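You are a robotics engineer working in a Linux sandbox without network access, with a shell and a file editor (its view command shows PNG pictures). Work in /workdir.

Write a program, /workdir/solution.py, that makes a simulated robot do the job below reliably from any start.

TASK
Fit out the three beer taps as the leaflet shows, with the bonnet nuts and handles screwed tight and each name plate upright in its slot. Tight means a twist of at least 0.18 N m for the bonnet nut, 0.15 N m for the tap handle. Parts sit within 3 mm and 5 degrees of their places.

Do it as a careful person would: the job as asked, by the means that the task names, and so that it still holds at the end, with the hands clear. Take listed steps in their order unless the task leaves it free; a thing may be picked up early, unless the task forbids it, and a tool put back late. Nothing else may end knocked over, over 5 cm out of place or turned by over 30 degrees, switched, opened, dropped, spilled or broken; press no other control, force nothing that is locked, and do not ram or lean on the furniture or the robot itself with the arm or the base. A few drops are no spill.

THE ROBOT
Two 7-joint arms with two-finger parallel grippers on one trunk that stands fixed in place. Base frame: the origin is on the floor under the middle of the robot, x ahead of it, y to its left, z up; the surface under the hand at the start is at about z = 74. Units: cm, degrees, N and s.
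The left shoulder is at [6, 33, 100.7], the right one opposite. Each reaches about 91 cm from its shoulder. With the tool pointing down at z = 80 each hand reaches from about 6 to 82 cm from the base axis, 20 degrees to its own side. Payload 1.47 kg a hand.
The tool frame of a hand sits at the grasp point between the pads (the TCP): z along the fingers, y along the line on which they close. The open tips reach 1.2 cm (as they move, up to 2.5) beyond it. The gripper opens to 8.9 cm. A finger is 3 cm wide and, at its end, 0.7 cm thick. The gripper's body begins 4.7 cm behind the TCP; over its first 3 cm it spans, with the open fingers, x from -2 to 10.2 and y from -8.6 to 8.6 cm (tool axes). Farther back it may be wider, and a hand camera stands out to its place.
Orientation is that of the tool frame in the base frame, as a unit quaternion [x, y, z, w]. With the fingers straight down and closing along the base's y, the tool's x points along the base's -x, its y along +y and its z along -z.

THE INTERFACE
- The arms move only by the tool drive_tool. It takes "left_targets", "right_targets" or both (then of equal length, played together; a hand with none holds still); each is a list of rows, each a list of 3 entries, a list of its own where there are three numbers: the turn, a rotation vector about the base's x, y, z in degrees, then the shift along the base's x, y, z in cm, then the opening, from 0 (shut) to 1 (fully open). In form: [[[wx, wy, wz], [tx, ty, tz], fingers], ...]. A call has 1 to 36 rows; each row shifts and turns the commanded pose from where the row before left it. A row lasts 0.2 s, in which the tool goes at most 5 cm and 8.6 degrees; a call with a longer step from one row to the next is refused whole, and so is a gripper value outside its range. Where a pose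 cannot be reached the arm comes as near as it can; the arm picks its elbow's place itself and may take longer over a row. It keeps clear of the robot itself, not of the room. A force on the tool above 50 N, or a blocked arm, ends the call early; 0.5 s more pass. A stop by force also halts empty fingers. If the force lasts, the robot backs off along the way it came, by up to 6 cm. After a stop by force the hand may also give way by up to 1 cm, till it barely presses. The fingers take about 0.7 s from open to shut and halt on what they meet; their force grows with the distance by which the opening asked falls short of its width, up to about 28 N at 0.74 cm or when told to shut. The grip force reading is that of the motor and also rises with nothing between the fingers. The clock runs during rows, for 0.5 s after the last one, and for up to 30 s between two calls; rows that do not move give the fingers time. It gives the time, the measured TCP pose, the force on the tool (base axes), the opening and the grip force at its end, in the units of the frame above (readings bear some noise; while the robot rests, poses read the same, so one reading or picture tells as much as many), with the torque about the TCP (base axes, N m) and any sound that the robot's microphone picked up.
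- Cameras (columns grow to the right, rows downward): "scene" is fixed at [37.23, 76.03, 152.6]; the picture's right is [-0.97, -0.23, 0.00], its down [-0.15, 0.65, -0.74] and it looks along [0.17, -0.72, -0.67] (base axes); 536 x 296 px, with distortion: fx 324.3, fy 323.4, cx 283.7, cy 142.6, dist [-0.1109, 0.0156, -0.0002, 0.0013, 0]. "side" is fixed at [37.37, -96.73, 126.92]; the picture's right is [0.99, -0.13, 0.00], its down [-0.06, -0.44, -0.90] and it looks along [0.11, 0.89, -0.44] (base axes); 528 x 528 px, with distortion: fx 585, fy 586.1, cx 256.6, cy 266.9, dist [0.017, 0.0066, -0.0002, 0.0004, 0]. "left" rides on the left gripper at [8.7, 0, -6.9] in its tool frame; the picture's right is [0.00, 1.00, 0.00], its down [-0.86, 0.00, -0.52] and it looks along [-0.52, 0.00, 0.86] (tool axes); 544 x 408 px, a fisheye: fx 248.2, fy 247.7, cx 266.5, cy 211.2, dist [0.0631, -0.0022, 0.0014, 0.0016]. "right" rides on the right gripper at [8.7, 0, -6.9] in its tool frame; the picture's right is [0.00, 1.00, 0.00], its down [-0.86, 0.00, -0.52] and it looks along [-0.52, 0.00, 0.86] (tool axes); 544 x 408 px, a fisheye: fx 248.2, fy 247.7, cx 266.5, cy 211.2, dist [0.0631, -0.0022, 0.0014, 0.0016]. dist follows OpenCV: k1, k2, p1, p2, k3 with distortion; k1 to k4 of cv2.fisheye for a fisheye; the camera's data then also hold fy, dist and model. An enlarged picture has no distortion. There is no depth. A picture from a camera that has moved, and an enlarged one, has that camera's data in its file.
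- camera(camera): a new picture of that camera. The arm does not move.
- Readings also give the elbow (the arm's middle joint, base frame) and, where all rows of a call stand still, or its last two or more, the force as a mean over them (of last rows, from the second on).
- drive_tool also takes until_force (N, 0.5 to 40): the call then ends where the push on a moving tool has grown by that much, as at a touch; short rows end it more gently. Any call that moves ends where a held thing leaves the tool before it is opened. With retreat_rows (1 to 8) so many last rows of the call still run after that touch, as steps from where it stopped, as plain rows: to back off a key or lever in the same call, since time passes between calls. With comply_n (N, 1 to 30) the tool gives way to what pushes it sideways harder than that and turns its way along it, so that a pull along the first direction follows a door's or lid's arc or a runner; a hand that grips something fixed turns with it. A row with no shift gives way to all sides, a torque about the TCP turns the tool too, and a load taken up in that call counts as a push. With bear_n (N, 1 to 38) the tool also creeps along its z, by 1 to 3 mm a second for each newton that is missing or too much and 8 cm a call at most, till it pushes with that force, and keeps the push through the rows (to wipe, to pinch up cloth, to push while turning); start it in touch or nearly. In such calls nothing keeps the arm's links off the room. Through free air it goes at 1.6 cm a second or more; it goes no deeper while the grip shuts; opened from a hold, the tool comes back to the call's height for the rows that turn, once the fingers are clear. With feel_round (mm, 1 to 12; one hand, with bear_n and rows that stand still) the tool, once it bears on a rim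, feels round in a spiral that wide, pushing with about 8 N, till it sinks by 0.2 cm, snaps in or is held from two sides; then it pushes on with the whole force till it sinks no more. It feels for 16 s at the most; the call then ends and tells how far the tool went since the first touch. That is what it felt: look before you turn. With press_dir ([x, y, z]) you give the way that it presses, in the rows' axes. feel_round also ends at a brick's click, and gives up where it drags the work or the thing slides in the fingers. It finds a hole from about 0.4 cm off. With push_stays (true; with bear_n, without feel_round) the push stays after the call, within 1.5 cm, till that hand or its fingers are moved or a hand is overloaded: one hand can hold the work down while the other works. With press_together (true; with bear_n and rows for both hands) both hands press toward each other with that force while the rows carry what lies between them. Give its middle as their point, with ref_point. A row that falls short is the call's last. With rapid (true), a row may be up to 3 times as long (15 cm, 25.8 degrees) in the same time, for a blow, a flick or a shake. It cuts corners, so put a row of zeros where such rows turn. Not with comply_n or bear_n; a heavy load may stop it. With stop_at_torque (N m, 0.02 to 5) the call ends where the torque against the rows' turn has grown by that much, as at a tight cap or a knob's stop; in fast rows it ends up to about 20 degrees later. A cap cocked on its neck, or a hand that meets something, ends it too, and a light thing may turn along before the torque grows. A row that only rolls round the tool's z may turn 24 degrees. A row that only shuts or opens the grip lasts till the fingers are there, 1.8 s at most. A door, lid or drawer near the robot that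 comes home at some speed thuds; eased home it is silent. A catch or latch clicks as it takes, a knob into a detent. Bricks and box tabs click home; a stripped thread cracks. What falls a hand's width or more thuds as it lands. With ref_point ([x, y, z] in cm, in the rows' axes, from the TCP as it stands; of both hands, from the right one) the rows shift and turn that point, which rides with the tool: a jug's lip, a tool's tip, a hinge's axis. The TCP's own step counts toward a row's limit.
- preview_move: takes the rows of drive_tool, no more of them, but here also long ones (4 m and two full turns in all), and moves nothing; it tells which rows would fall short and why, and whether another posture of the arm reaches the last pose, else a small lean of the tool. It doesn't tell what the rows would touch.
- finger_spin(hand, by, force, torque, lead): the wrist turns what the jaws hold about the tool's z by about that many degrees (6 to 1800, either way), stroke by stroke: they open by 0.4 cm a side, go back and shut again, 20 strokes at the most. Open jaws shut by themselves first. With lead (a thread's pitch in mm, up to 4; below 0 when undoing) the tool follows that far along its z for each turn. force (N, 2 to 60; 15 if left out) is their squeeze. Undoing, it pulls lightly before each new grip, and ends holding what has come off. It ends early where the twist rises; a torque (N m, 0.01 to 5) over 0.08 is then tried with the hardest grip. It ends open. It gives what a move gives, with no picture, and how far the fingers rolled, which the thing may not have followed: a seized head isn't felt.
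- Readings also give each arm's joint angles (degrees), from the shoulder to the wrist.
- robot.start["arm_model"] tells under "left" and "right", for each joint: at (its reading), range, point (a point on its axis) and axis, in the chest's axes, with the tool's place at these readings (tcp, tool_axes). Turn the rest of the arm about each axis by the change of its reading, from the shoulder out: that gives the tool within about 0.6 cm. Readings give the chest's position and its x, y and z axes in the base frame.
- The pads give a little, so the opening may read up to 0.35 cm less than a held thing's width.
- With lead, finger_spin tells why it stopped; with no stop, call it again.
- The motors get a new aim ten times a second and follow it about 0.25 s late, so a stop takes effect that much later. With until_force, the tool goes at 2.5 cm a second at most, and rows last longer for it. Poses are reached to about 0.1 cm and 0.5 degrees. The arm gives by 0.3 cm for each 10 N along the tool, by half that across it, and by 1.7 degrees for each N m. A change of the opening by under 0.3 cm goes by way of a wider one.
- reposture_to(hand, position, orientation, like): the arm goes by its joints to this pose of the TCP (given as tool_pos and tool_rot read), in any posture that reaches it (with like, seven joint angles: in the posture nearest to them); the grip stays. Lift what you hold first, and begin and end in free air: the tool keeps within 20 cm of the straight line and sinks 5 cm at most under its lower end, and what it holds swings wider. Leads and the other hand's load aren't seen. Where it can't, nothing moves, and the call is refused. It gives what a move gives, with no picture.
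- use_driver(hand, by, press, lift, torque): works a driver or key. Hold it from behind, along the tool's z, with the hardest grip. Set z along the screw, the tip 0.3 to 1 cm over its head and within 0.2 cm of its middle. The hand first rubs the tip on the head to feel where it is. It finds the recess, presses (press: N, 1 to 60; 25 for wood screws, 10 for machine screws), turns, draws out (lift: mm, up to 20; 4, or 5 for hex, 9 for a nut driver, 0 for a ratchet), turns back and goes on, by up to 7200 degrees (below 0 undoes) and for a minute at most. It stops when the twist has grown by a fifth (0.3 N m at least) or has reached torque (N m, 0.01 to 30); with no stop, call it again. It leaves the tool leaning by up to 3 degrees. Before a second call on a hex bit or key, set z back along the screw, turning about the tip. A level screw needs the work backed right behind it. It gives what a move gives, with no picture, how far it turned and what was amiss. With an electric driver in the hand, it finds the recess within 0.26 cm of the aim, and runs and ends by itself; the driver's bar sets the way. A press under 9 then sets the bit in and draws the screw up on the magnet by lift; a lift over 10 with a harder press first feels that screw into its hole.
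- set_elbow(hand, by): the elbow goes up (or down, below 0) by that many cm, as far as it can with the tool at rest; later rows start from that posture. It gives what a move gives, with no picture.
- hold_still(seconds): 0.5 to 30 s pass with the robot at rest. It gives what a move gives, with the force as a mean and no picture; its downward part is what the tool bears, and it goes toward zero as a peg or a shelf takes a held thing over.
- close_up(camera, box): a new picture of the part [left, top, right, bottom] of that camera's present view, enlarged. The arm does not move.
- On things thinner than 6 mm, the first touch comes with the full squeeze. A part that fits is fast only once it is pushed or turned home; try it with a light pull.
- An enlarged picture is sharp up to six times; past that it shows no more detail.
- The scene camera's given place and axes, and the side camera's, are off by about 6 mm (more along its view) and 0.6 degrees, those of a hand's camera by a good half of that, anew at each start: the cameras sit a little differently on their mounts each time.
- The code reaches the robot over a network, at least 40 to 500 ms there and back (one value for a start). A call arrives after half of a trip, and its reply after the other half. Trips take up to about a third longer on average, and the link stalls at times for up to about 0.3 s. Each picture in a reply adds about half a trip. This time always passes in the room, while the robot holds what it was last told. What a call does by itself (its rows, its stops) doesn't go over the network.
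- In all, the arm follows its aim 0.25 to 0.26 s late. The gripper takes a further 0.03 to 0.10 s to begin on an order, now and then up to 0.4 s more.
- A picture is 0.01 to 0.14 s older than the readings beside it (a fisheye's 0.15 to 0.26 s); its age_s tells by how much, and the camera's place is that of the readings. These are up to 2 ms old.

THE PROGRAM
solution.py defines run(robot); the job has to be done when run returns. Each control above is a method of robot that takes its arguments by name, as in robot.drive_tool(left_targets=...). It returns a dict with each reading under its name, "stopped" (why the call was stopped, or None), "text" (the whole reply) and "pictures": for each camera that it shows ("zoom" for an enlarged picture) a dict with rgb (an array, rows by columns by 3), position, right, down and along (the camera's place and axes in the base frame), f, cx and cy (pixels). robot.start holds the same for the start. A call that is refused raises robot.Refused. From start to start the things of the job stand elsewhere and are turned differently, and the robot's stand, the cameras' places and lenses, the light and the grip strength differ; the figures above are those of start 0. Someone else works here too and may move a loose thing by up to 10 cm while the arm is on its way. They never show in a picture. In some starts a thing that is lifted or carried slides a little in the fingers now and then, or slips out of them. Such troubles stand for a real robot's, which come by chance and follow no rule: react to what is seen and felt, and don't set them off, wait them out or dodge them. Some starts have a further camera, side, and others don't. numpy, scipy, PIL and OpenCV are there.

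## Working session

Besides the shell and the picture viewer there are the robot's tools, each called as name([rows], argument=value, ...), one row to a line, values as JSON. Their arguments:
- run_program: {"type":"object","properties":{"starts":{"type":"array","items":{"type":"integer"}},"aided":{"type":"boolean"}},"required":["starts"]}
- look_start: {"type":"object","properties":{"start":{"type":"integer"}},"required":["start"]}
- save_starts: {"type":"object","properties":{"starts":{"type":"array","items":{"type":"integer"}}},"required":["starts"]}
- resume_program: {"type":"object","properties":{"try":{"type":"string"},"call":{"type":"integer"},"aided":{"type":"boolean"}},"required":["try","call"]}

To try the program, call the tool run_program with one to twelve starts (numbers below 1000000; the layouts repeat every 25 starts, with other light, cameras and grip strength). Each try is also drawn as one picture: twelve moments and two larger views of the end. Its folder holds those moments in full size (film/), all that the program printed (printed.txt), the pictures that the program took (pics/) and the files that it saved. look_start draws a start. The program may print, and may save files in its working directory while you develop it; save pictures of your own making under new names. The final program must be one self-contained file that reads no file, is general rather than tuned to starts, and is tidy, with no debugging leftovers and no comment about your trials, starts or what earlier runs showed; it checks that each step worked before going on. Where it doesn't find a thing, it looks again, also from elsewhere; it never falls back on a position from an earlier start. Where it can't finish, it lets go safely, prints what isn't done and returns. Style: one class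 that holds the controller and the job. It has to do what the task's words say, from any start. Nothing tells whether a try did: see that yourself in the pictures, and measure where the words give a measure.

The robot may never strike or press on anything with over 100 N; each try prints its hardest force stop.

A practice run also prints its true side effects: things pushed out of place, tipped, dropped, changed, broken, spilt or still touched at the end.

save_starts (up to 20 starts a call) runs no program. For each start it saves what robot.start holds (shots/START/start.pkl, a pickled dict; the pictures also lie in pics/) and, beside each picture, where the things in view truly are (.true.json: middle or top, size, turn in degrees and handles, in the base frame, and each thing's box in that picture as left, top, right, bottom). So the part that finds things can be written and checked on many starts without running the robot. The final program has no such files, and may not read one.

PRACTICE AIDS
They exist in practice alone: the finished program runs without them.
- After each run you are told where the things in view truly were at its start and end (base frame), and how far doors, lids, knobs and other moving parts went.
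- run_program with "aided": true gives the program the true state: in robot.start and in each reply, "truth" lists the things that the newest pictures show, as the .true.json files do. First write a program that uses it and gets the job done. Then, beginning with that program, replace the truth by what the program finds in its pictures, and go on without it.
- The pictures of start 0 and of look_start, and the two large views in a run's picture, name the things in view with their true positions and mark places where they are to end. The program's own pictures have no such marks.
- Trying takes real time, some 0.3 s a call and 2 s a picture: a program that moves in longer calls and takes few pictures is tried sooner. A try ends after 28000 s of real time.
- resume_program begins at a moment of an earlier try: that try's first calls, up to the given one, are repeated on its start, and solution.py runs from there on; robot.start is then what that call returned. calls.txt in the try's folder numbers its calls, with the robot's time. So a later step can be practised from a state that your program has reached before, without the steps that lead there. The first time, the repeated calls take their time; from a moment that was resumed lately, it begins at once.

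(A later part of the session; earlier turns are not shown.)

```bash
cd /workdir && sed -n 860,1300p job.py
```

```text
    def is_parked(self, hand):
        return np.linalg.norm(self.tool(hand)[:3, 3] - PARKING * [1, SIDE[hand], 1]) < 3

    def park(self, hand):
        """Take an arm to its own side, out of the other's way."""
        self.unwind(hand)
        if not self.is_parked(hand):
            poses = [self.pose(PARKING * [1, SIDE[hand], 1], self.downward(yaw)) for yaw in range(0, 360, 30)]
            poses = [pose for pose in poses if self.posture(hand, pose, margin=40) is not None]
            self.travel_to_any(hand, sorted(poses, key=lambda pose: -np.sum(pose[:3, :3] * self.tool(hand)[:3, :3])))

    def travel_to_any(self, hand, poses, down=0.0):
        """Go to the first of the poses to which there is a free way, with so much left to go down, and return it."""
        poses, again = itertools.tee(itertools.islice(poses, 5))
        for choice in (poses, again):
            for pose in choice:
                rows = self.plan_route(hand, pose, self.shifted(pose, -Z * down))
                if rows:
                    self.travel(hand, pose, rows)
                    return pose
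            if choice is poses:
                self.reposture(hand)
        raise self.Setback("no free way for the %s arm" % hand)

    def unwind(self, hand):
        """Long moves let the upper arm drift round its own axis, or the wrist flip over: undo that."""
        angles = self.joints(hand)
        if abs(angles[2]) > 60 or angles[5] < -10:
            self.reposture(hand)

    def reposture(self, hand):
        """High above the table, bring the arm into its plain posture with the elbow up."""
        tool = self.tool(hand)
        for height, most in itertools.product((108, 104, 101), (46, 56)):
            high = self.within_reach(hand, self.pose([min(tool[0, 3], most), tool[1, 3], max(tool[2, 3], height)], tool[:3, :3]))
            rows = self.plan_route(hand, high)
            if rows:
                self.travel(hand, high, rows)
                break
        else:
            return
        axes = high[:3, :3] if self.load[hand] is not None else self.turn(self.swing(high[:3, 2], -Z)) @ high[:3, :3]
        for yaw in (0, 45, -45, 90, -90):
            goal = self.within_reach(hand, self.pose(high[:3, 3], self.turn(Z * yaw) @ axes))
            like = self.posture(hand, goal, margin=20)
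            if like is not None:
                self.call("reposture_to", hand=hand, position=goal[:3, 3].tolist(),
                          orientation=Rotation.from_matrix(goal[:3, :3]).as_quat().tolist(), like=like.tolist())
                return

    def view_from(self, hand, eye, target, yaw=None):
        """Bring the camera to eye, looking at the target; yaw is the turn of the hand to prefer. Returns whether it can."""
        liked = self.tool(hand)[:3, :3] if yaw is None else self.downward(yaw)
        poses = sorted(self.viewpoints(np.array(eye, float), target), key=lambda pose: -np.sum(pose[:3, :3] * liked))
        gaps = self.clearances(self.hand_cloud(self.opening[hand]), poses, self.obstacles() + [self.table])
        poses = (pose for pose, gap in zip(poses, gaps) if gap > 1.5 and self.posture(hand, pose, margin=15) is not None)
        for pose in itertools.islice(poses, 4):
            self.make_way(hand)
            rows = self.plan_route(hand, pose)
            if rows:
                self.travel(hand, pose, rows)
                return True
        return False

    # ------------------------------------------------------------------ looking

    def wide_view(self, hand):
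        return self.develop(self.snapshot(hand))

    def survey(self):
        """Look over the whole table, measure the block and the cameras, and find every part."""
        views = [self.develop(self.picture(hand, self.lens[hand])) for hand in HANDS]
        for hand in HANDS:
            for eye, target, yaw in STATIONS:
                mirror = [1, SIDE[hand], 1]
                if self.view_from(hand, np.multiply(eye, mirror), np.multiply(target, mirror), yaw * SIDE[hand]):
                    views.append(self.wide_view(hand))
        self.block = self.find_block(views)
        if self.block is None:
            raise self.Setback("the tap block is not to be seen")
        self.note_fixtures(views)
        close = self.views_of_block("right") + self.views_of_block("left")
        self.block, share = self.calibrate(close, self.block)
        if share < 0.4:
            raise self.Setback("the tap block could not be measured")
        for view in views + close:
            self.mounted(view)
            view.depth = self.hand_mask(view) * np.float32(FAR)
        self.note_fixtures(views + close)
        del self.fixtures["unknown"]
        self.find_parts(views + close, self.table_area())

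    def note_fixtures(self, views):
        self.fixtures = {"taps": self.placed(self.block, self.tap_shapes())}
        self.occlude(views, self.fixtures["taps"])
        self.find_furniture(views)
        self.fixtures["unknown"] = self.placed(self.block, [self.box([-5, 0, 5.5], [30, 60, 5.5])])

    def table_area(self):
        return self.block[:2, 3] + [-34, -57], self.block[:2, 3] + [28, 57]

    def views_of_block(self, hand):
        """Enlarged pictures of the block from above, from the side and from the front."""
        views = []
        for eye, target, yaw in BLOCK_STATIONS:
            eye, target = self.carry(self.block, np.multiply([eye, target], [1, SIDE[hand], 1]))
            if any(self.view_from(hand, eye + [-back, SIDE[hand] * aside, back / 2], target, yaw * SIDE[hand])
                   for back, aside in ((0, 0), (0, 8), (5, 0), (5, 16), (10, 16))):
                self.call("hold_still", seconds=0.5)
                views.append(self.develop(self.close_up(hand, target, 15)))
        return views

    def make_way(self, hand):
        """Park the other arm."""
        self.park(HANDS[1 - HANDS.index(hand)])

    def part_edges(self, kind, eye):
        if kind in PROFILES:
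            return self.lathe_edges(PROFILES[kind], eye, 0.15)
        if kind == "plate":
            arc = np.radians(np.linspace(0, 90, 5))
            corner = [3, 6] + PLATE_CORNER * (np.c_[np.cos(arc), np.sin(arc)] - 1)
            frame = self.pose(X * -0.25, np.array([Y, Z, X]).T)
            rows = self.prism_edges(np.vstack([[3, 0], corner, corner[::-1] * [-1, 1], [-3, 0]]), 0.5,
                                    self.carry(np.linalg.inv(frame), eye), 0.2)
            return np.c_[self.carry(frame, rows[:, :3]), rows[:, 3:] @ frame[:3, :3].T]
        rows = [self.prism_edges(self.rectangle(2.7, 17.4), 1.6, eye, 0.5)]
        for y in TAPS.values():
            corners = np.c_[self.rectangle(0.325, 3.075) + [0, y], [1.6] * 4]
            rows += [self.strokes(corners[::2], corners[1::2], 0.5), self.strokes(corners[1::2], corners[2::-2], 0.1)]
        for centre in (DOWEL * [1, side, 0] for side in (1, -1)):
            rows.append(self.lathe_edges([(1, 1.6), (0.45, 1.6), (0.45, 0)], eye - centre, 0.15) + np.r_[centre, 0, 0, 0])
        return np.vstack(rows)

    @staticmethod
    def height(kind):
        return 2 * BOXES[kind][2] if kind in BOXES else PROFILES[kind][:, 1].max()

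    def middle(self, part, pose=None):
        return self.carry(part.pose if pose is None else pose, Z * self.height(part.kind) / 2)

    def measure(self, hand, part):
        """Correct the pose of a resting part from an enlarged picture. Returns whether it was there."""
        view = self.close_up(hand, self.middle(part), KINDS[part.kind].view)
        self.occlude([view], self.obstacles(without=[part], skip=("leaflet", "boards")))
        upright, centre = part.pose[2, 2] > 0.9, self.middle(part)
        sunk = 1.4 if part.kind == "plate" and upright else -1

        def edges(eye):
            rows = self.part_edges(part.kind, eye)
            return rows[rows[:, 2] > sunk]

        turns = upright == (part.kind in BOXES) or not upright
        grounds = self.grounded(centre + self.grid((-2, -2), (3, 3), 0, 2))[..., 2] - self.grounded(part.pose[:3, 3])[2]
        spread = [0.5, 0.5, 0.03, 0.1, 0.1, 3 * turns + 0.01]
        if part.kind == "handle" and not upright:
            spread = [0.5, 0.5, 0.3, 2, 2, 3]
        results = []
        for rise in np.unique(grounds.round(2)) if part.kind in PROFILES else [0]:
            poses = self.around(self.shifted(part.pose, Z * rise), 1.3, 0.15 if turns else 0.08, np.arange(-6, 6.1, 1.5) if turns else [0])
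            near = self.search([view], edges, poses, 0.15 if turns else 0.08)
            results.append(self.fit([view], edges, lambda values: self.nudged(near, values[:3], values[3:]), spread, (0.2, 0.12, 0.08)))
        pose, share = max(results, key=lambda result: result[1])
        self.seen_at(view, part, pose, edges, share)
        if share > 0.4:
            part.pose = pose
        return share > 0.4

    def measure_held(self, hand):
        """Correct where the held part sits in the fingers, from an enlarged picture."""
        part, tool = self.load[hand], self.tool(hand)
        view = self.close_up(hand, self.carry(tool @ part.in_hand, KINDS[part.kind].watch), KINDS[part.kind].view)
        view.depth[:] = FAR
        pivot = self.pose(Z * 1.0)

        def edges(eye):
            return self.part_edges(part.kind, eye)

        def slid(x, z, tilt, y=0.0, twist=(0, 0)):
            return view.tool @ pivot @ self.pose([x, y, z], self.turn([twist[0], tilt, twist[1]])) @ np.linalg.inv(pivot) @ part.in_hand

        steps = np.arange(-1.0, 1.01, 0.1)
        results = []
        for tilts in ([], [0], [-4, 4], [-8, 8], [-13, 13], [-19, 19]):
            poses = [slid(x, z, tilt) for tilt in tilts for x in steps for z in steps]
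            near = self.search([view], edges, poses, 0.1) if poses else view.tool @ part.in_hand
            results.append(self.fit([view], edges, lambda values: view.tool @ self.pose(values[:3], self.turn(values[3:]))
                                    @ np.linalg.inv(view.tool) @ near, [0.3, 0.1, 0.2, 0.5, 3, 0.5], (0.2, 0.12, 0.08)))
            if results[-1][1] > 0.85:
                break
        pose, share = max(results, key=lambda result: result[1])
        self.seen_at(view, part, pose, edges, share)
        slide = np.linalg.inv(view.tool @ part.in_hand) @ pose
        if share > 0.4 and (np.linalg.norm(slide[:3, 3]) > 0.25 or np.linalg.norm(self.turn_of(slide)) > 3.5 or part.kind in BOXES):
            part.in_hand = np.linalg.inv(view.tool) @ pose

    def seen_at(self, view, part, pose, edges, share):
        pass

    def inspect(self, part):
        """Measure a resting part from a place with a clear view of it. Returns False where it is seen not to be there."""
        centre, shapes = self.middle(part), self.obstacles(without=[part])
        cloud = self.part_cloud(part.kind, part.pose)
        cloud = cloud[::len(cloud) // 25 + 1]
        options = []
        for reach, slope, bearing in itertools.product((17, 26), (40, 55, 70, 82), range(0, 360, 30)):
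            eye = centre + (reach + KINDS[part.kind].view - 3) * self.turn(Z * bearing) @ self.turn(Y * -slope)[:, 0]
            rays = cloud + np.arange(1, 22, 0.4)[:, None, None] * self.unit(eye - cloud)
            clear = np.mean(self.distances(rays.reshape(-1, 3), shapes).reshape(rays.shape[:2]).min(0) > 0.35)
            for hand in HANDS:
                stretch = np.linalg.norm(eye - self.arm[hand].points[1])
                options.append((3 * clear - reach / 30 - abs(slope - 65) / 100 - max(0, stretch - 55) / 20
                                - self.is_parked(hand) / 5, hand, eye))
        for _, hand, eye in sorted(options, key=lambda option: -option[0])[:80]:
            if self.view_from(hand, eye, centre):
                self.call("hold_still", seconds=0.5)
                return self.measure(hand, part)
        return True

    def locate(self, part, near=None):
        """Make sure of where a part is."""
        for _ in range(4):
            if part.pose is not None:
                if part.inspected or self.inspect(part):
                    part.inspected = True
                    return
                near = self.middle(part)
                part.not_at.append(self.rod(near - 2 * Z, near + 2 * Z, 0.2))
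            self.look_for(part, near)
        raise self.Setback("a %s is not to be found" % part.kind)

    def look_for(self, part, near=None):
        """Find a part that is not where it was: first round that place, then all over the table."""
        part.pose, part.inspected, part.failed = None, False, []
        for wide in ([False] if near is not None else []) + [True, True]:
            views = []
            if wide:
                area = self.table_area()
                offset = self.random.uniform(-4, 4, 3) * [1, 1, 0]
                stations = [(hand, self.carry(self.block, np.multiply([eye, target], [1, SIDE[hand], 1]) + offset))
                            for hand in HANDS for eye, target in SEARCH_STATIONS]
            else:
                area = np.maximum(near[:2] - 24, self.table_area()[0]), np.minimum(near[:2] + 24, self.table_area()[1])
                hand = HANDS[int(near[1] < 0)]
                ground = np.array([*near[:2], TABLE])
                stations = [(hand, (ground + offset, ground + np.multiply(offset, [0.3, 0.3, 0])))
                            for offset in ([-12, 9, 32], [-12, -9, 32], [4, -9, 36], [4, 9, 36])]
            for hand, (eye, target) in stations:
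                if self.view_from(hand, eye, target):
                    views.append(self.wide_view(hand))
            if views:
                self.occlude(views, self.fixtures["taps"] + self.fixtures["leaflet"])
                self.find_parts(views, area)
            if part.pose is not None:
                return
        raise self.Setback("a %s is not to be found" % part.kind)

    # ------------------------------------------------------------------ choosing a grasp

    def grasp_pose(self, anchor, axes, width, floor):
        """The tool's pose with its pads round the anchor, as deep as they may go without passing the floor."""
        pad = (self.grid((-1.5, -3.8), (1.51, 0.01), 0, 0.1).reshape(-1, 3)[:, [0, 2, 1]] + Z * self.tip(width)) @ axes.T
        height = max(floor - pad[:, 2].min(), anchor[2] - (self.tip(width) - 2.2) * axes[2, 2])
        chord = pad[np.abs(pad[:, 2] + height - anchor[2]) < 0.25].mean(0)
        return self.pose([*(anchor - chord)[:2], height], axes)

    @staticmethod
    def holds_on(part, anywhere):
        """The points by which a part may be held, each with a cost; anywhere adds those that only do for carrying."""
        hold = Z * KINDS[part.kind].hold
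        offsets = [0 * Z]
        if part.kind == "rail":
            offsets += [Y * by for by in (3, -3, 6, -6)]
        elif part.kind == "handle" and anywhere:
            offsets += [Z * by for by in ((1.2, 2.0) if part.pose[2, 2] > 0.9 else (-1.5, -3, -4.5, -6.5))]
        return [(np.linalg.norm(offset) / 2, hold + offset) for offset in offsets]

    def grasps(self, part, holds):
        """Ways to take a part as it rests, as pairs of a cost and a tool pose."""
        kind, pose, upright = KINDS[part.kind], part.pose, part.pose[2, 2] > 0.9
        floor = pose[2, 3] + kind.floor if upright else self.grounded(self.carry(pose, Z * kind.hold))[2] + 0.12
        if upright and part.kind in PROFILES:
            yaws = np.arange(0, 360, 15)
        else:
            across = {"rail": pose[:3, 0], "plate": pose[:3, 1]}.get(part.kind, np.cross(Z, pose[:3, 2]))
            yaws = np.degrees(np.arctan2(across[1], across[0])) + np.array([90, -90])
        asides = (0, 0.5, -0.5, 0.9, -0.9) if upright and part.kind in PROFILES else (0,)
        found = []
        for (cost, hold), pitch in itertools.product(holds, (0, 15, -15, 30, -30, 45, -45, 55, 65)):
            level = self.grasp_pose(self.carry(pose, hold) * Z, self.downward(0, pitch), kind.width, floor)
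            for yaw, aside in itertools.product(yaws, asides):
                grasp = self.pose(self.carry(pose, hold) * [1, 1, 0], self.turn(Z * yaw)) @ self.shifted(level, X * aside)
                found.append((cost + abs(pitch) / 12 + (pitch < 0) + 2.5 * abs(aside), grasp))
        return found

    def backed(self, pose, by):
        return self.shifted(pose, -by * pose[:3, 2])

    def gaps(self, cloud, poses, moves, shapes):
        """For each pose, the least gap of the cloud to the shapes over the moves, a function of the pose each."""
        reach = np.linalg.norm(cloud, axis=1).max() + 14
        shapes = [shape for shape in shapes
                  if np.linalg.norm(shape.pose[:3, 3] - poses[0][:3, 3]) < reach + np.linalg.norm(shape.half)]
        gaps = np.array([np.min(cloud @ pose[2, :3]) + pose[2, 3] - TABLE for pose in poses])
        gaps = np.where(gaps > 0.02, 3.0, -1.0)
        for move in moves:
            still_free = np.flatnonzero(gaps > 0)
            for batch in np.array_split(still_free, len(still_free) // 60 + 1) if len(still_free) else []:
                gaps[batch] = np.minimum(gaps[batch], self.clearances(cloud, [move(poses[i]) for i in batch], shapes))
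        return gaps

    def free_grasps(self, part, shapes, holds):
        """The grasps that keep clear of the shapes, with a higher cost where they only just do."""
        costs, poses = zip(*self.grasps(part, holds))
        width = KINDS[part.kind].width
        approach = [lambda pose, by=by: self.backed(pose, by) for by in (0, 1.5, 3.5, HOVER)]
        gaps = self.gaps(self.hand_cloud(width + SLACK), poses, approach, shapes)
        gaps = np.minimum(gaps, self.gaps(self.hand_cloud(width), poses, approach[:1], shapes))
        own = self.gaps(self.hand_cloud(width + SLACK), poses, approach[:1], self.placed(part.pose, self.part_shapes(part.kind)))
        return [(cost + 4 * max(0, 1 - gap / 1.2) ** 2, pose) for cost, pose, gap, clear in zip(costs, poses, gaps, own)
                if gap > 0.12 and clear > 0.1]

    def lift_path(self, part, grasp, shapes):
        """The shift by which a grasped part comes free, straight up if that can be, or None."""
        cloud = np.vstack([self.hand_cloud(KINDS[part.kind].width), self.part_cloud(part.kind, np.linalg.inv(grasp) @ part.pose)])
        shapes = [shape for shape in shapes if shape.half[2] > 0.75]
        for shift in [Z * 4.0] + ([] if part.kind == "plate" else [-5.0 * grasp[:3, 2], -8.0 * grasp[:3, 2]]):
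            gaps = self.clearances(cloud, [self.shifted(grasp, shift * share) for share in (0, 0.25, 0.5, 0.75, 1)], shapes)
            if gaps[1:].min() >= min(gaps[0], 0.1) - 0.02 and gaps[-1] > 0.3:
                return shift
        return None

    def placings(self, hand, part, in_hand, target):
        """Tool poses at which the held part sits on the target and the hand has room, the best first."""
        poses = [pose @ np.linalg.inv(in_hand) for pose in target.poses]
        width, shapes = KINDS[part.kind].width, self.obstacles(without=[part])
        rises = [lambda pose, by=by: self.shifted(pose, Z * by * target.rise) for by in (0, 0.5, 1)]
        gaps = np.minimum(self.gaps(self.hand_cloud(width), poses, rises, shapes),
                          self.gaps(self.hand_cloud(width + SLACK), poses, rises, shapes))
        now = self.tool(hand)[:3, :3]
        for i in np.argsort([6 * max(0, 0.8 - gap) - np.sum(pose[:3, :3] * now) for pose, gap in zip(poses, gaps)]):
            if gaps[i] > 0.06 and all(self.posture(hand, rise(poses[i])) is not None for rise in rises[::2]):
                yield poses[i]

    @staticmethod
    def has_failed(part, hand, pose):
        return any(hand == plan.hand and np.sum(pose[:3, :3] * plan.pose[:3, :3]) > 2.85 for plan in part.failed)

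    def transfers(self, part, target, shapes=None):
        """Plans by which a part can be taken to the target, the best first."""
        shapes = self.obstacles(without=[part]) if shapes is None else shapes
        options, verdicts = [], {}
        for cost, grasp in self.free_grasps(part, shapes, self.holds_on(part, anywhere=not target.seat)):
            for hand in HANDS:
                if not self.has_failed(part, hand, grasp):
                    away = max(0, -SIDE[hand] * (grasp[1, 3] + target.poses[0][1, 3])) / 40
                    options.append((cost + away - 0.2 * np.sum(grasp[:3, :3] * self.tool(hand)[:3, :3]), hand, grasp))
        for _, hand, grasp in sorted(options, key=lambda option: option[0]):
            in_hand = np.linalg.inv(grasp) @ part.pose
            key = hand, tuple(in_hand[:3, 2 * (part.kind in PROFILES):].round(1).ravel())
            if verdicts.get(key) is False or any(self.posture(hand, self.backed(grasp, by)) is None for by in (0, HOVER)):
                continue
            if key not in verdicts:
                verdicts[key] = next(self.placings(hand, part, in_hand, target), None) is not None
            lift = self.lift_path(part, grasp, shapes) if verdicts[key] else None
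            if lift is not None and self.posture(hand, self.shifted(grasp, lift)) is not None:
                yield Plan(hand, grasp, lift)

    def seat(self, kind, tap):
        """Where a part is put on: the poses that it may have there, and from how high it is lowered."""
        pose = self.block @ self.pose(KINDS[kind].seat + Y * TAPS.get(tap, 0))
        yaws = {"rail": (0, 180), "plate": (0,)}.get(kind, range(0, 360, 15))
        entry = {"rail": DOWEL[2], "plate": 11.6}.get(kind, LEVER[2])
        return SimpleNamespace(poses=[pose @ self.pose(axes=self.turn(Z * yaw)) for yaw in yaws], seat=True,
                               rise=entry + 1.0 - KINDS[kind].seat[2])

    def room(self, part, poses):
        """How open the table is round a part at each pose, up to 1 where a hand can take it from any side."""
        cloud = self.part_cloud(part.kind, np.eye(4))[::9]
        shapes = self.obstacles(without=[part]) + self.placed(self.block, [self.box([TABLE_EDGE - 10, 0, 0], [10, 80, 1])])
        raised = [self.shifted(pose, Z * 7) for pose in poses]
        return np.minimum(self.clearances(cloud, poses, shapes) / 3, self.clearances(cloud, raised, shapes, 6.0) / 6)

    def open_place(self, part, away_from=None):
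        """A target where both hands reach: a vacant slot of the rack for a plate, or else the open table."""
        if part.kind == "plate" and not self.is_low(part):
            return SimpleNamespace(poses=self.vacant_slots[:1], seat=True, rise=3.0)
        centre = self.middle(part)
        foot = np.array([*centre[:2], self.part_cloud(part.kind, part.pose)[:, 2].min()])
        places = self.carry(self.block, self.grid((-26, -36), (-7, 37), 0, 3).reshape(-1, 3))
        places = places[np.linalg.norm(places - foot, axis=1) > 4]
        turned = [self.pose(axes=self.turn(Z * yaw)) @ self.shifted(part.pose, -foot) for yaw in range(0, 360, 30)]
        shapes = turned[:1] if part.kind in PROFILES and part.pose[2, 2] > 0.9 else turned
        room = np.array([self.room(part, [self.shifted(pose, place) for place in places]) for pose in shapes])
        costs = np.linalg.norm(places[:, :2] - [44, 0], axis=1) / 30 + np.linalg.norm(places - foot, axis=1) / 40 - 8 * room
        if not self.is_low(part):
            costs += np.maximum(0, 26 - np.linalg.norm(places - self.block[:3, 3], axis=1)) / 4
        if away_from is not None:
            costs += (25 - self.distances(places, self.placed(away_from.pose, self.part_shapes(away_from.kind)), 25.0)) / 4
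        best = np.argsort(costs + np.zeros((len(turned), 1)), axis=None, kind="stable")[:36]
        return SimpleNamespace(poses=[self.shifted(turned[i // len(places)], places[i % len(places)]) for i in best],
                               seat=False, rise=3.0)

    # ------------------------------------------------------------------ taking and putting

    def holds(self, hand):
        part = self.load[hand]
        return part is not None and abs(self.reading[hand + "_opening"] - part.width + 0.05) < 0.4

    def fetch(self, part, target):
        """Take a part in a way that lets it be put on the target. Returns the hand, or None where there is no such way."""
        plan = self.seize(part, lambda: self.transfers(part, target))
        if plan is None:
            return None
        if part.kind == "plate" and not self.is_low(part):
            self.vacant_slots.append(part.pose)
        lifted = self.shifted(self.tool(plan.hand), plan.onward)
        if self.creep(plan.hand, lifted, force=12, step=1.0) or not self.holds(plan.hand):
            raise self.Setback("the %s did not come up" % part.kind)
        part.failed, part.not_at = [], []
        return plan.hand

    def seize(self, part, plans):
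        """Shut the fingers on a part by the best of the plans, which are made anew if it has moved. Returns that plan, or None."""
        for _ in range(4):
            if part.pose is None:
                self.locate(part)
            plan = self.hover(plans(), KINDS[part.kind].width + SLACK)
            if plan is None:
                return None
            grasp = self.adjusted(plan.hand, part, plan.pose)
            if grasp is not None:
                part.failed.append(plan)
                self.take(plan.hand, part, grasp)
                return plan
        raise self.Setback("the %s could not be reached" % part.kind)

    def hover(self, plans, opening):
        """Follow the first of the plans to which there is a way, and stop short of the part."""
        for plan in itertools.islice(plans, 12):
```

```bash
cd /workdir && sed -n 1300,1760p job.py
```

```text
        for plan in itertools.islice(plans, 12):
            self.make_way(plan.hand)
            self.unwind(plan.hand)
            self.opening[plan.hand] = opening
            rows = self.plan_route(plan.hand, self.backed(plan.pose, HOVER), onward=plan.pose)
            if rows:
                self.travel(plan.hand, self.backed(plan.pose, HOVER), rows)
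                return plan
        return None

    def adjusted(self, hand, part, pose):
        """The hovering hand's goal after a last look at the part, or None where it has to be planned anew."""
        known, inspected, part.inspected = part.pose, part.inspected, False
        if not (self.measure(hand, part) or inspected):
            self.locate(part)
            return None
        old, new = (self.carry(one, Z * KINDS[part.kind].hold) for one in (known, part.pose))
        pose = self.pose(new, self.turn(Z * self.turn_of(part.pose @ np.linalg.inv(known))[2])) @ self.pose(-old) @ pose
        gap = self.gaps(self.hand_cloud(self.opening[hand]), [pose], [lambda pose: pose], self.obstacles(without=[part]))[0]
        return pose if gap > 0.03 else None

    def approach(self, hand, part, goal):
        """From above a part, go along the fingers to the goal."""
        self.creep(hand, self.backed(goal, HOVER - 2.5))
        met = self.creep(hand, self.backed(goal, 0.5))
        if not met:
            self.settle(hand, goal, 0.1)
        if met or np.linalg.norm(self.tool(hand)[:3, 3] - goal[:3, 3]) > 0.35:
            self.creep(hand, self.backed(goal, HOVER), force=15)
            raise self.Setback("the fingers met something beside the %s" % part.kind)

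    def take(self, hand, part, grasp):
        """From above a part: go down and shut the fingers on it."""
        self.approach(hand, part, grasp)
        self.load[hand], part.in_hand = part, np.linalg.inv(self.tool(hand)) @ part.pose
        part.in_hand[1, 3] -= self.carry(part.in_hand, Z * KINDS[part.kind].hold)[1]
        part.width = self.width_at(part, grasp)
        self.grip(hand, 0)
        if not self.holds(hand):
            self.let_go(hand)
            raise self.Setback("the %s was not between the fingers" % part.kind)

    def width_at(self, part, grasp):
        """How wide a part is between the pads."""
        if part.kind != "handle":
            return KINDS[part.kind].width
        pads = self.carry(np.linalg.inv(part.pose) @ grasp, [[x, 0, z] for x in (-1.5, 1.5) for z in (0, 2.5)])[:, 2]
        return 2 * np.interp(np.linspace(pads.min(), pads.max()), *PROFILES["handle"][1:-1, ::-1].T).max()

    def let_go(self, hand):
        """Open the fingers and back away."""
        part, self.load[hand] = self.load[hand], None
        self.grip(hand, KINDS[part.kind].width + SLACK)
        self.back_away(hand)

    def back_away(self, hand):
        tool = self.tool(hand)
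        ways = [self.line(tool, goal, step=1.5) for goal in (self.backed(tool, 5), self.shifted(tool, Z * 5))]
        way = max(ways, key=lambda poses: self.clearances(self.moving_cloud(hand), poses, self.obstacles()).min())
        self.follow(hand, way)

    def bring(self, hand, target):
        """Carry the held part over the target and line it up. Returns the tool's pose with the part seated."""
        part = self.load[hand]
        poses = (self.shifted(pose, Z * target.rise) for pose in self.placings(hand, part, part.in_hand, target))
        above = self.travel_to_any(hand, poses, down=target.rise) @ part.in_hand
        if not self.holds(hand):
            raise self.Setback("the %s slipped out" % part.kind)
        self.measure_held(hand)
        pose = self.tool(hand) @ part.in_hand
        if part.kind in PROFILES:
            above[:3, :3] = self.turn(self.swing(pose[:3, 2], above[:3, 2])) @ pose[:3, :3]
        above = above @ np.linalg.inv(part.in_hand)
        self.settle(hand, above)
        return self.shifted(above, -Z * target.rise)

    def put_on(self, hand, target):
        """Lower the held part onto its seat, feeling for the way in, and let go once it is home."""
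        part, kind = self.load[hand], KINDS[self.load[hand].kind]
        seated = self.bring(hand, target)
        self.creep(hand, self.shifted(seated, -0.3 * Z), force=4, step=0.3)
        for _ in range(3):
            if not self.holds(hand) or self.tool(hand)[2, 3] < seated[2, 3] + 0.25:
                break
            self.follow(hand, [self.tool(hand)] * 4, bear_n=kind.push, feel_round=3, press_dir=[0, 0, -1])
        self.note("put", part.kind, (self.tool(hand)[:3, 3] - seated[:3, 3]))
        if not self.holds(hand) or self.tool(hand)[2, 3] > seated[2, 3] + 0.35:
            raise self.Setback("the %s did not go home" % part.kind)
        part.pose = target.poses[0]
        self.let_go(hand)

    def put_down(self, hand, target):
        """Lower the held part until it touches the table, and let go."""
        part = self.load[hand]
        resting = self.bring(hand, target)
        self.creep(hand, self.shifted(resting, -0.6 * Z), force=3, step=0.3)
        if not self.holds(hand):
            raise self.Setback("the %s slipped out" % part.kind)
        part.pose = resting @ part.in_hand
        self.let_go(hand)

    def note(self, *words):
        pass

    # ------------------------------------------------------------------ parts that are hemmed in

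    def touches(self, part):
        """Poses of the shut hand with its lowest corner or edge on top of a part, each with a cost."""
        top = np.array([*self.middle(part)[:2], self.part_cloud(part.kind, part.pose)[:, 2].max()])
        tips = np.array([[x, y, self.tip(0) - 0.05] for x in (-1.35, 1.35) for y in (-0.7, 0.7)])
        leans = [0 * Z] + [self.turn(Z * bearing) @ Y * lean for lean in (12, 22, 32, 42, 52, 62) for bearing in range(0, 360, 15)]
        for lean, yaw in itertools.product(leans, range(0, 360, 15)):
            axes = self.turn(lean) @ self.downward(yaw)
            heights = tips @ axes[2]
            lowest = tips[heights < heights.min() + 0.15]
            for aside in (0, 1, -1) if np.ptp(lowest[:, 0]) else (0,):
                yield (np.linalg.norm(lean) / 200 + 0.05 * len(lowest) + 0.15 * abs(aside),
                       self.pose(top - axes @ (lowest.mean(0) + X * aside), axes))

    def slides(self, part):
        """For each direction in which a part can slide to a more open place: how open that is, and the shift."""
        cloud = self.part_cloud(part.kind, np.eye(4))
        shapes = self.obstacles(without=[part], skip=("boards",))
        ground, found = self.grounded(self.middle(part))[2], []
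        for bearing in range(0, 360, 15):
            shifts = np.outer(np.arange(0, 16.1, 0.5), self.turn(Z * bearing)[:, 0])
            poses = [self.shifted(part.pose, shift) for shift in shifts]
            gaps = self.clearances(cloud, poses, shapes)
            level = np.array([np.all(self.grounded(self.carry(pose, cloud[::5]))[:, 2] <= ground + 0.1) for pose in poses])
            free = np.cumprod((gaps > min(gaps[0] - 0.03, 0.3)) & level)
            room = self.room(part, poses)
            worth = free * (np.minimum(room, 0.85) - room[0] - np.arange(len(poses)) / 400)
            if worth.max() > 0.1:
                found.append((worth.max(), shifts[worth.argmax()]))
        return sorted(found, key=lambda slide: -slide[0])

    def drags(self, part):
        """Plans to draw a part into the open under a fingertip, the best first."""
        slides = self.slides(part)[:10] if self.is_low(part) else []
        if not slides:
            return
        shapes, cloud = self.obstacles(without=[part]), self.hand_cloud(0)
        costs, poses = map(np.array, zip(*self.touches(part)))
        approach = [lambda pose, by=by: self.shifted(self.backed(pose, by), Z * (0.6 if by else -0.15)) for by in (0, 0.1, 2, 4, HOVER)]
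        free = self.gaps(cloud[::12], poses, approach, shapes) > 0.1
        if not free.any():
            return
        costs, poses = costs[free], poses[free]
        gaps = self.gaps(cloud[::3], poses, approach, shapes)
        best = np.argsort(costs - np.minimum(gaps, 1.0))[:120]
        costs, poses = costs[best], poses[best]
        gaps, options = self.gaps(cloud, poses, approach, shapes), []
        for worth, shift in slides:
            way = [lambda pose, share=share: self.shifted(pose, shift * share) for share in np.linspace(0, 1, 11)[1:]]
            clear = np.minimum(gaps, self.gaps(cloud[::2], poses, way, shapes))
            options += [(cost - min(gap, 0.8) - 1.5 * worth, pose, shift) for cost, pose, gap in zip(costs, poses, clear) if gap > 0.1]
        for _, pose, shift in sorted(options, key=lambda option: option[0]):
            for hand in sorted(HANDS, key=lambda hand: -SIDE[hand] * pose[1, 3]):
                if not self.has_failed(part, hand, pose) and all(
                        self.posture(hand, one) is not None for one in (pose, self.backed(pose, HOVER), self.shifted(pose, shift))):
                    yield Plan(hand, pose, shift)

    def drag(self, part):
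        """Draw a part into the open under a fingertip. Returns whether there was a way to try that."""
        plan = self.hover(self.drags(part), 0.0)
        if plan is None:
            return False
        hand = plan.hand
        part.failed.append(plan)
        self.approach(hand, part, self.shifted(plan.pose, Z * 0.6))
        self.creep(hand, self.shifted(plan.pose, -0.5 * Z), force=2.5, step=0.15)
        self.note("touch", self.tool(hand)[:3, 3] - plan.pose[:3, 3], plan.onward)
        start = self.tool(hand)
        self.follow(hand, self.line(start, self.shifted(start, plan.onward), step=0.4),
                    bear_n=7 if part.kind == "rail" else 3, press_dir=[0, 0, -1], until_force=12)
        part.pose, part.inspected = self.shifted(part.pose, (self.tool(hand) - start)[:3, 3] * [1, 1, 0]), False
        self.creep(hand, self.shifted(self.tool(hand), Z * 1.2), force=12)
        self.back_away(hand)
        self.locate(part)
        return True

    def rail_way(self, rail, side, stages):
        """Poses of the rail as it is drawn to one side with its trailing end on the table.

        A stage gives that end's x and y in the block's frame, the rail's turn and its slope."""
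        local = np.linalg.inv(self.block) @ rail.pose
        flip = self.pose(axes=self.turn(Z * 180 * (local[1, 1] < 0)))
        local = local @ flip
        stages = np.array([[*self.carry(local, -side * BOXES["rail"] * Y)[:2], self.turn_of(local)[2], 0], *stages])
        states = np.vstack([np.linspace(a, b, int(np.abs(b - a).max() / 1.2) + 2)[1:] for a, b in zip(stages, stages[1:])])
        return [self.block @ self.pose([x, y, 0.05], self.turn(Z * yaw) @ self.turn(X * side * slope))
                @ self.pose(side * BOXES["rail"] * Y) @ flip for x, y, yaw, slope in states]

    def withdrawals(self, rail):
        """Plans to draw the rail lengthwise from behind the spouts, by one end, and to lay it down in the open."""
        if rail.kind != "rail":
            return
        shapes, cloud = self.obstacles(without=[rail]), self.part_cloud("rail", np.eye(4))
        middle = self.carry(np.linalg.inv(self.block), rail.pose[:3, 3])
        ends = [(abs(by) / 2, np.array([0, by, KINDS["rail"].hold])) for by in (14, -14, 15, -15, 16, -16)]
        for side in (1, -1):
            start, clear = middle[1] - side * BOXES["rail"][1], side * (max(TAPS.values()) + 2.5)
            legs = [[(CHANNEL, start, 0, first), (CHANNEL, clear, 0, last)] for first in range(9) for last in range(first, 23, 2)]
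            ways = [self.rail_way(rail, side, leg) for leg in legs]
            gaps = [self.clearances(cloud[::2], way[3::2], shapes).min() for way in ways]
            leg, way = legs[np.argmax(gaps)], ways[np.argmax(gaps)]
            if max(gaps) < 0.15:
                continue
            grasps = [(cost, grasp) for cost, grasp in self.free_grasps(rail, shapes, ends)
                      if side * (grasp[1, 3] - rail.pose[1, 3]) > 0]
            for _, grasp in sorted(grasps, key=lambda pair: pair[0])[:8]:
                hold = np.linalg.inv(rail.pose) @ grasp
                both = np.vstack([cloud[::2], self.carry(hold, self.hand_cloud(KINDS["rail"].width + SLACK)[::2])])
                if self.clearances(both, way[3::2], shapes).min() < 0.12:
                    continue
                for _ in range(150):
                    x, y, yaw, out = self.random.uniform([-27, -28, -20, -27], [-15, 12, 20, -14])
                    slope = leg[1][3]
                    whole = self.rail_way(rail, side, leg + [(out, clear, 0, slope), (x, side * y, yaw, slope), (x, side * y, yaw, 0)])
                    if self.room(rail, whole[-1:])[0] > 0.5 and self.clearances(both, whole[len(way) + 3::2], shapes).min() > 0.7:
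                        for hand in HANDS[::side]:
                            if not self.has_failed(rail, hand, grasp) and all(self.posture(hand, pose @ hold) is not None for pose in whole[::5]):
                                yield Plan(hand, grasp, whole)
                        break

    def withdraw(self, rail):
        """Draw the rail from behind the spouts. Returns whether there was a way to try that."""
        plan = self.seize(rail, lambda: self.withdrawals(rail))
        if plan is None:
            return False
        self.follow(plan.hand, [pose @ np.linalg.inv(rail.in_hand) for pose in plan.onward], until_force=10)
        rail.pose = self.tool(plan.hand) @ rail.in_hand
        self.let_go(plan.hand)
        self.locate(rail)
        return True

    def is_low(self, part):
        return self.part_cloud(part.kind, part.pose)[:, 2].max() < TABLE + 4.5

    def move_aside(self, part, away_from=None):
        """Carry or draw a part into the open. Returns whether there was a way to try that."""
        self.locate(part)
        place = self.open_place(part, away_from)
        hand = self.fetch(part, place) if place.poses else None
        if hand is None:
            return self.drag(part) or self.withdraw(part)
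        self.set_aside(hand, place)
        return True

    def set_aside(self, hand, place):
        (self.put_on if place.seat else self.put_down)(hand, place)

    def could_move(self, part, gone):
        """Whether a part could be moved aside if the other parts named were gone."""
        poses = [other.pose for other in gone]
        for other in gone:
            other.pose = None
        place = self.open_place(part)
        possible = any(itertools.chain(self.transfers(part, place) if place.poses else [], self.drags(part), self.withdrawals(part)))
        for other, pose in zip(gone, poses):
            other.pose = pose
        return possible

    def free(self, part):
        """Move a part that cannot be taken to its seat, or else those that are in the way."""
        if self.move_aside(part):
            return
        others = [other for other in self.parts if other is not part and other.pose is not None and not other.fitted and other.kind != "plate"]
        cloud = self.part_cloud(part.kind, part.pose)
        gaps = [self.distances(cloud, self.placed(other.pose, self.part_shapes(other.kind)), 25.0).min() for other in others]
        blockers = [others[i] for i in np.argsort(gaps) if gaps[i] < 25]
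        if not self.could_move(part, blockers):
            raise self.Setback("there is no way to take the %s" % part.kind)
        for other in blockers[::-1]:
            rest = [one for one in blockers if one is not other]
            if self.could_move(part, rest):
                blockers = rest
        self.note("blockers", [(other.kind, (self.middle(other) - self.block[:3, 3]).round()) for other in blockers])
        for other in blockers:
            self.move_aside(other, away_from=part)

    # ------------------------------------------------------------------ screwing

    def wrist_room(self, hand, angles=None):
        """How far the tool can roll back and forth about its z."""
        angles = self.joints(hand) if angles is None else angles
        tool, _, axes = self.forward(hand, angles)
        return np.sort((self.arm[hand].limits[6] * 0.92 - angles[6]) * np.sign(axes[6] @ tool[:3, 2]))

    def screw(self, part):
        """Turn a nut or handle down its thread, stroke by stroke, and tighten it."""
        kind, thread = KINDS[part.kind], THREADS[part.kind]
        top = part.pose[:3, 3] + Z * thread.grip
        hand = self.come_over(top, kind.width + SLACK)
        seated = False
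        for _ in range(12):
            self.take_hold(hand, part, top - Z * thread.pitch * min(part.turned / 360, thread.turns))
            if seated or part.turned > 360 * thread.turns - 200:
                break
            self.follow(hand, [self.shifted(self.tool(hand), -0.15 * Z)], kind.width - 0.4)
            if self.reading[hand + "_opening"] < kind.width - 0.33:
                self.note("loose", self.reading[hand + "_opening"])
            went, seated = self.roll(hand, min(self.wrist_room(hand)[1], 360 * thread.turns - 120 - part.turned), stop_at_torque=0.12)
            part.turned += went
            self.note("stroke", round(part.turned), seated)
        tight = False
        for _ in range(3):
            if not tight:
                reply = self.call("finger_spin", hand=hand, by=360, force=15, torque=thread.tight + 0.1, lead=10 * thread.pitch)
                self.note("spin", reply["stopped"], reply["fingers rolled"], reply["strokes"])
                self.opening[hand] = reply[hand + "_opening"]
                tight = "torque asked" in (reply["stopped"] or "")
        self.back_away(hand)
        if not tight:
            raise self.Setback("the %s does not get tight" % part.kind)
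        part.pose = self.shifted(part.pose, -Z * thread.pitch * thread.turns)
        self.confirm(hand, part)

    def come_over(self, place, opening):
        """Bring a hand that reaches a place from straight above to just over it, and return that hand."""
        for hand in sorted(HANDS, key=self.is_parked):
            if self.posture(hand, self.pose(place + [1, -SIDE[hand], 4], self.downward(180))) is not None:
                self.make_way(hand)
                self.opening[hand] = opening
                poses = [self.pose(place + Z * 4, self.downward(yaw)) for yaw in range(0, 360, 20)]
                poses = sorted(poses, key=lambda pose: -np.sum(pose[:3, :3] * self.tool(hand)[:3, :3]))
                self.travel_to_any(hand, (pose for pose in poses if self.posture(hand, pose, margin=15) is not None), down=4)
                return hand
        raise self.Setback("no hand reaches a tap from above")

    def confirm(self, hand, part):
        """Check in an enlarged picture that a part is where it was put."""
        view = self.close_up(hand, self.middle(part), KINDS[part.kind].view)
        self.occlude([view], self.obstacles(without=[part], skip=("leaflet", "boards")))

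        def edges(eye):
            return self.part_edges(part.kind, eye)

        pose, share = self.fit([view], edges, lambda values: self.nudged(part.pose, values[:3], values[3:]),
                               [0.1, 0.1, 0.3, 1, 1, 0.3], (0.3, 0.2, 0.12, 0.08))
        self.seen_at(view, part, pose, edges, share)

    def take_hold(self, hand, part, place):
        """Open, roll the wrist back as far as it goes and centre the hand on the place."""
        self.opening[hand] = KINDS[part.kind].width + SLACK
        if self.reading[hand + "_opening"] < self.opening[hand] - 0.3:
            self.grip(hand, self.opening[hand])
        self.roll(hand, min(0, self.wrist_room(hand)[0]))
        axes = self.tool(hand)[:3, :3]
        self.settle(hand, self.pose(place, self.turn(self.swing(axes[:, 2], -Z)) @ axes), 0.17)

    # ------------------------------------------------------------------ the job

    def choose_part(self, kind, tap):
        if kind in RINGS:
            loose = [part for part in self.parts if part.kind == kind and not part.fitted]
            return max(loose, key=lambda part: -FAR if part.pose is None else part.pose[1, 3])
        return next(part for part in self.parts if part.kind == kind and part.colour in (tap, "oak"))

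    def clear_the_way(self, behind):
        """Move the parts behind the block's face, or those before it, that would hinder the work or be shut in by it."""
        levers = [self.rod(self.carry(self.block, LEVER + Y * y - 4 * Z), self.carry(self.block, LEVER + Y * y), 8) for y in TAPS.values()]
        coming = [shape for kind, tap in self.steps()[:4] for shape in self.placed(self.seat(kind, tap).poses[0], self.part_shapes(kind))]
        order = [kind for kind, _ in self.steps()]
        for part in sorted(self.parts, key=lambda part: -order.index(part.kind)):
            if part.kind in BOXES or part.pose is None or behind != (self.middle(part)[0] > self.block[0, 3] - BLOCK[0]):
                continue
            gone = [other for other in self.parts if order.index(other.kind) < order.index(part.kind)]
            for _ in range(3):
                hinders = self.distances(self.part_cloud(part.kind, part.pose), levers).min() < 0
                target = self.seat(part.kind, part.colour if part.colour in TAPS else "green")
                if not hinders and any(self.transfers(part, target, self.obstacles(without=[part, *gone]) + coming)):
                    break
                self.note("free", part.kind, self.middle(part) - self.block[:3, 3])
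                self.free(part)

    def fit_part(self, part, tap):
        """Put a part on its seat and, if it has a thread, screw it tight."""
        target = self.seat(part.kind, tap)
        for _ in range(4):
            if not part.fitted:
                hand = self.fetch(part, target)
                if hand is None:
                    self.note("free", part.kind, self.middle(part) - self.block[:3, 3])
                    self.free(part)
                    continue
                self.put_on(hand, target)
                self.confirm(hand, part)
                part.fitted = True
            if part.kind in THREADS:
                self.screw(part)
            return
        raise self.Setback("there is no way to take the %s" % part.kind)

    def recover(self):
        """After a setback, get the hands empty and clear."""
        for hand, part in self.load.items():
            if self.holds(hand):
                self.creep(hand, self.shifted(self.tool(hand), Z * 4), force=12, step=1.0)
            if self.holds(hand):
                try:
                    self.set_aside(hand, self.open_place(part))
                except self.Setback:
                    self.lower(hand)
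            if self.load[hand] is not None:
                self.load[hand], part.pose, near = None, None, self.tool(hand)[:3, 3]
                self.back_away(hand)
                self.locate(part, near)

    def lower(self, hand):
        """Bring what a hand still holds straight down until it rests on something, and open the fingers."""
        if self.holds(hand):
            self.creep(hand, self.shifted(self.tool(hand), Z * (TABLE - self.tool(hand)[2, 3])), force=3)
            self.grip(hand, self.load[hand].width + SLACK)

    def attempt(self, step, *arguments, tries=5):
        """Do a step, and do it again after a setback. Returns None, or what went wrong last."""
        for _ in range(tries):
            try:
                self.recover()
                step(*arguments)
                return None
            except self.Setback as setback:
                trouble = str(setback)
                self.note("SETBACK", trouble)
        return trouble

    def steps(self):
        return [("rail", None)] + [("plate", tap) for tap in ("green", "blue", "red")] + [
            (kind, tap) for kind in ("washer", "nut", "collar", "handle") for tap in TAPS]

    def work(self):
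        """Go through the leaflet's steps, leave the hands empty and clear, and print what is not done."""
        trouble = self.attempt(self.survey, tries=3)
        if trouble:
            print("Nothing is fitted: %s." % trouble)
            return
        for part in self.parts:
            if part.pose is None:
                self.attempt(self.locate, part, tries=1)
        self.attempt(self.clear_the_way, True, tries=2)
        undone = {}
        for kind, tap in self.steps():
            needed = [("rail", None)] if kind == "plate" else [(other, tap) for other in RINGS]
            if any(step in undone for step in needed):
                trouble = "the part under it is missing"
            else:
                trouble = self.attempt(self.fit_part, self.choose_part(kind, tap), tap)
            if trouble:
                undone[kind, tap] = trouble
            if kind == "rail":
                self.attempt(self.clear_the_way, False, tries=2)
        for hand in HANDS:
            self.attempt(self.park, hand, tries=3)
        for (kind, tap), trouble in undone.items():
            print("Not done: the %s%s (%s)." % (kind, " of the %s tap" % tap if tap else "", trouble))


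def run(robot):
    TapFitter(robot).work()
```

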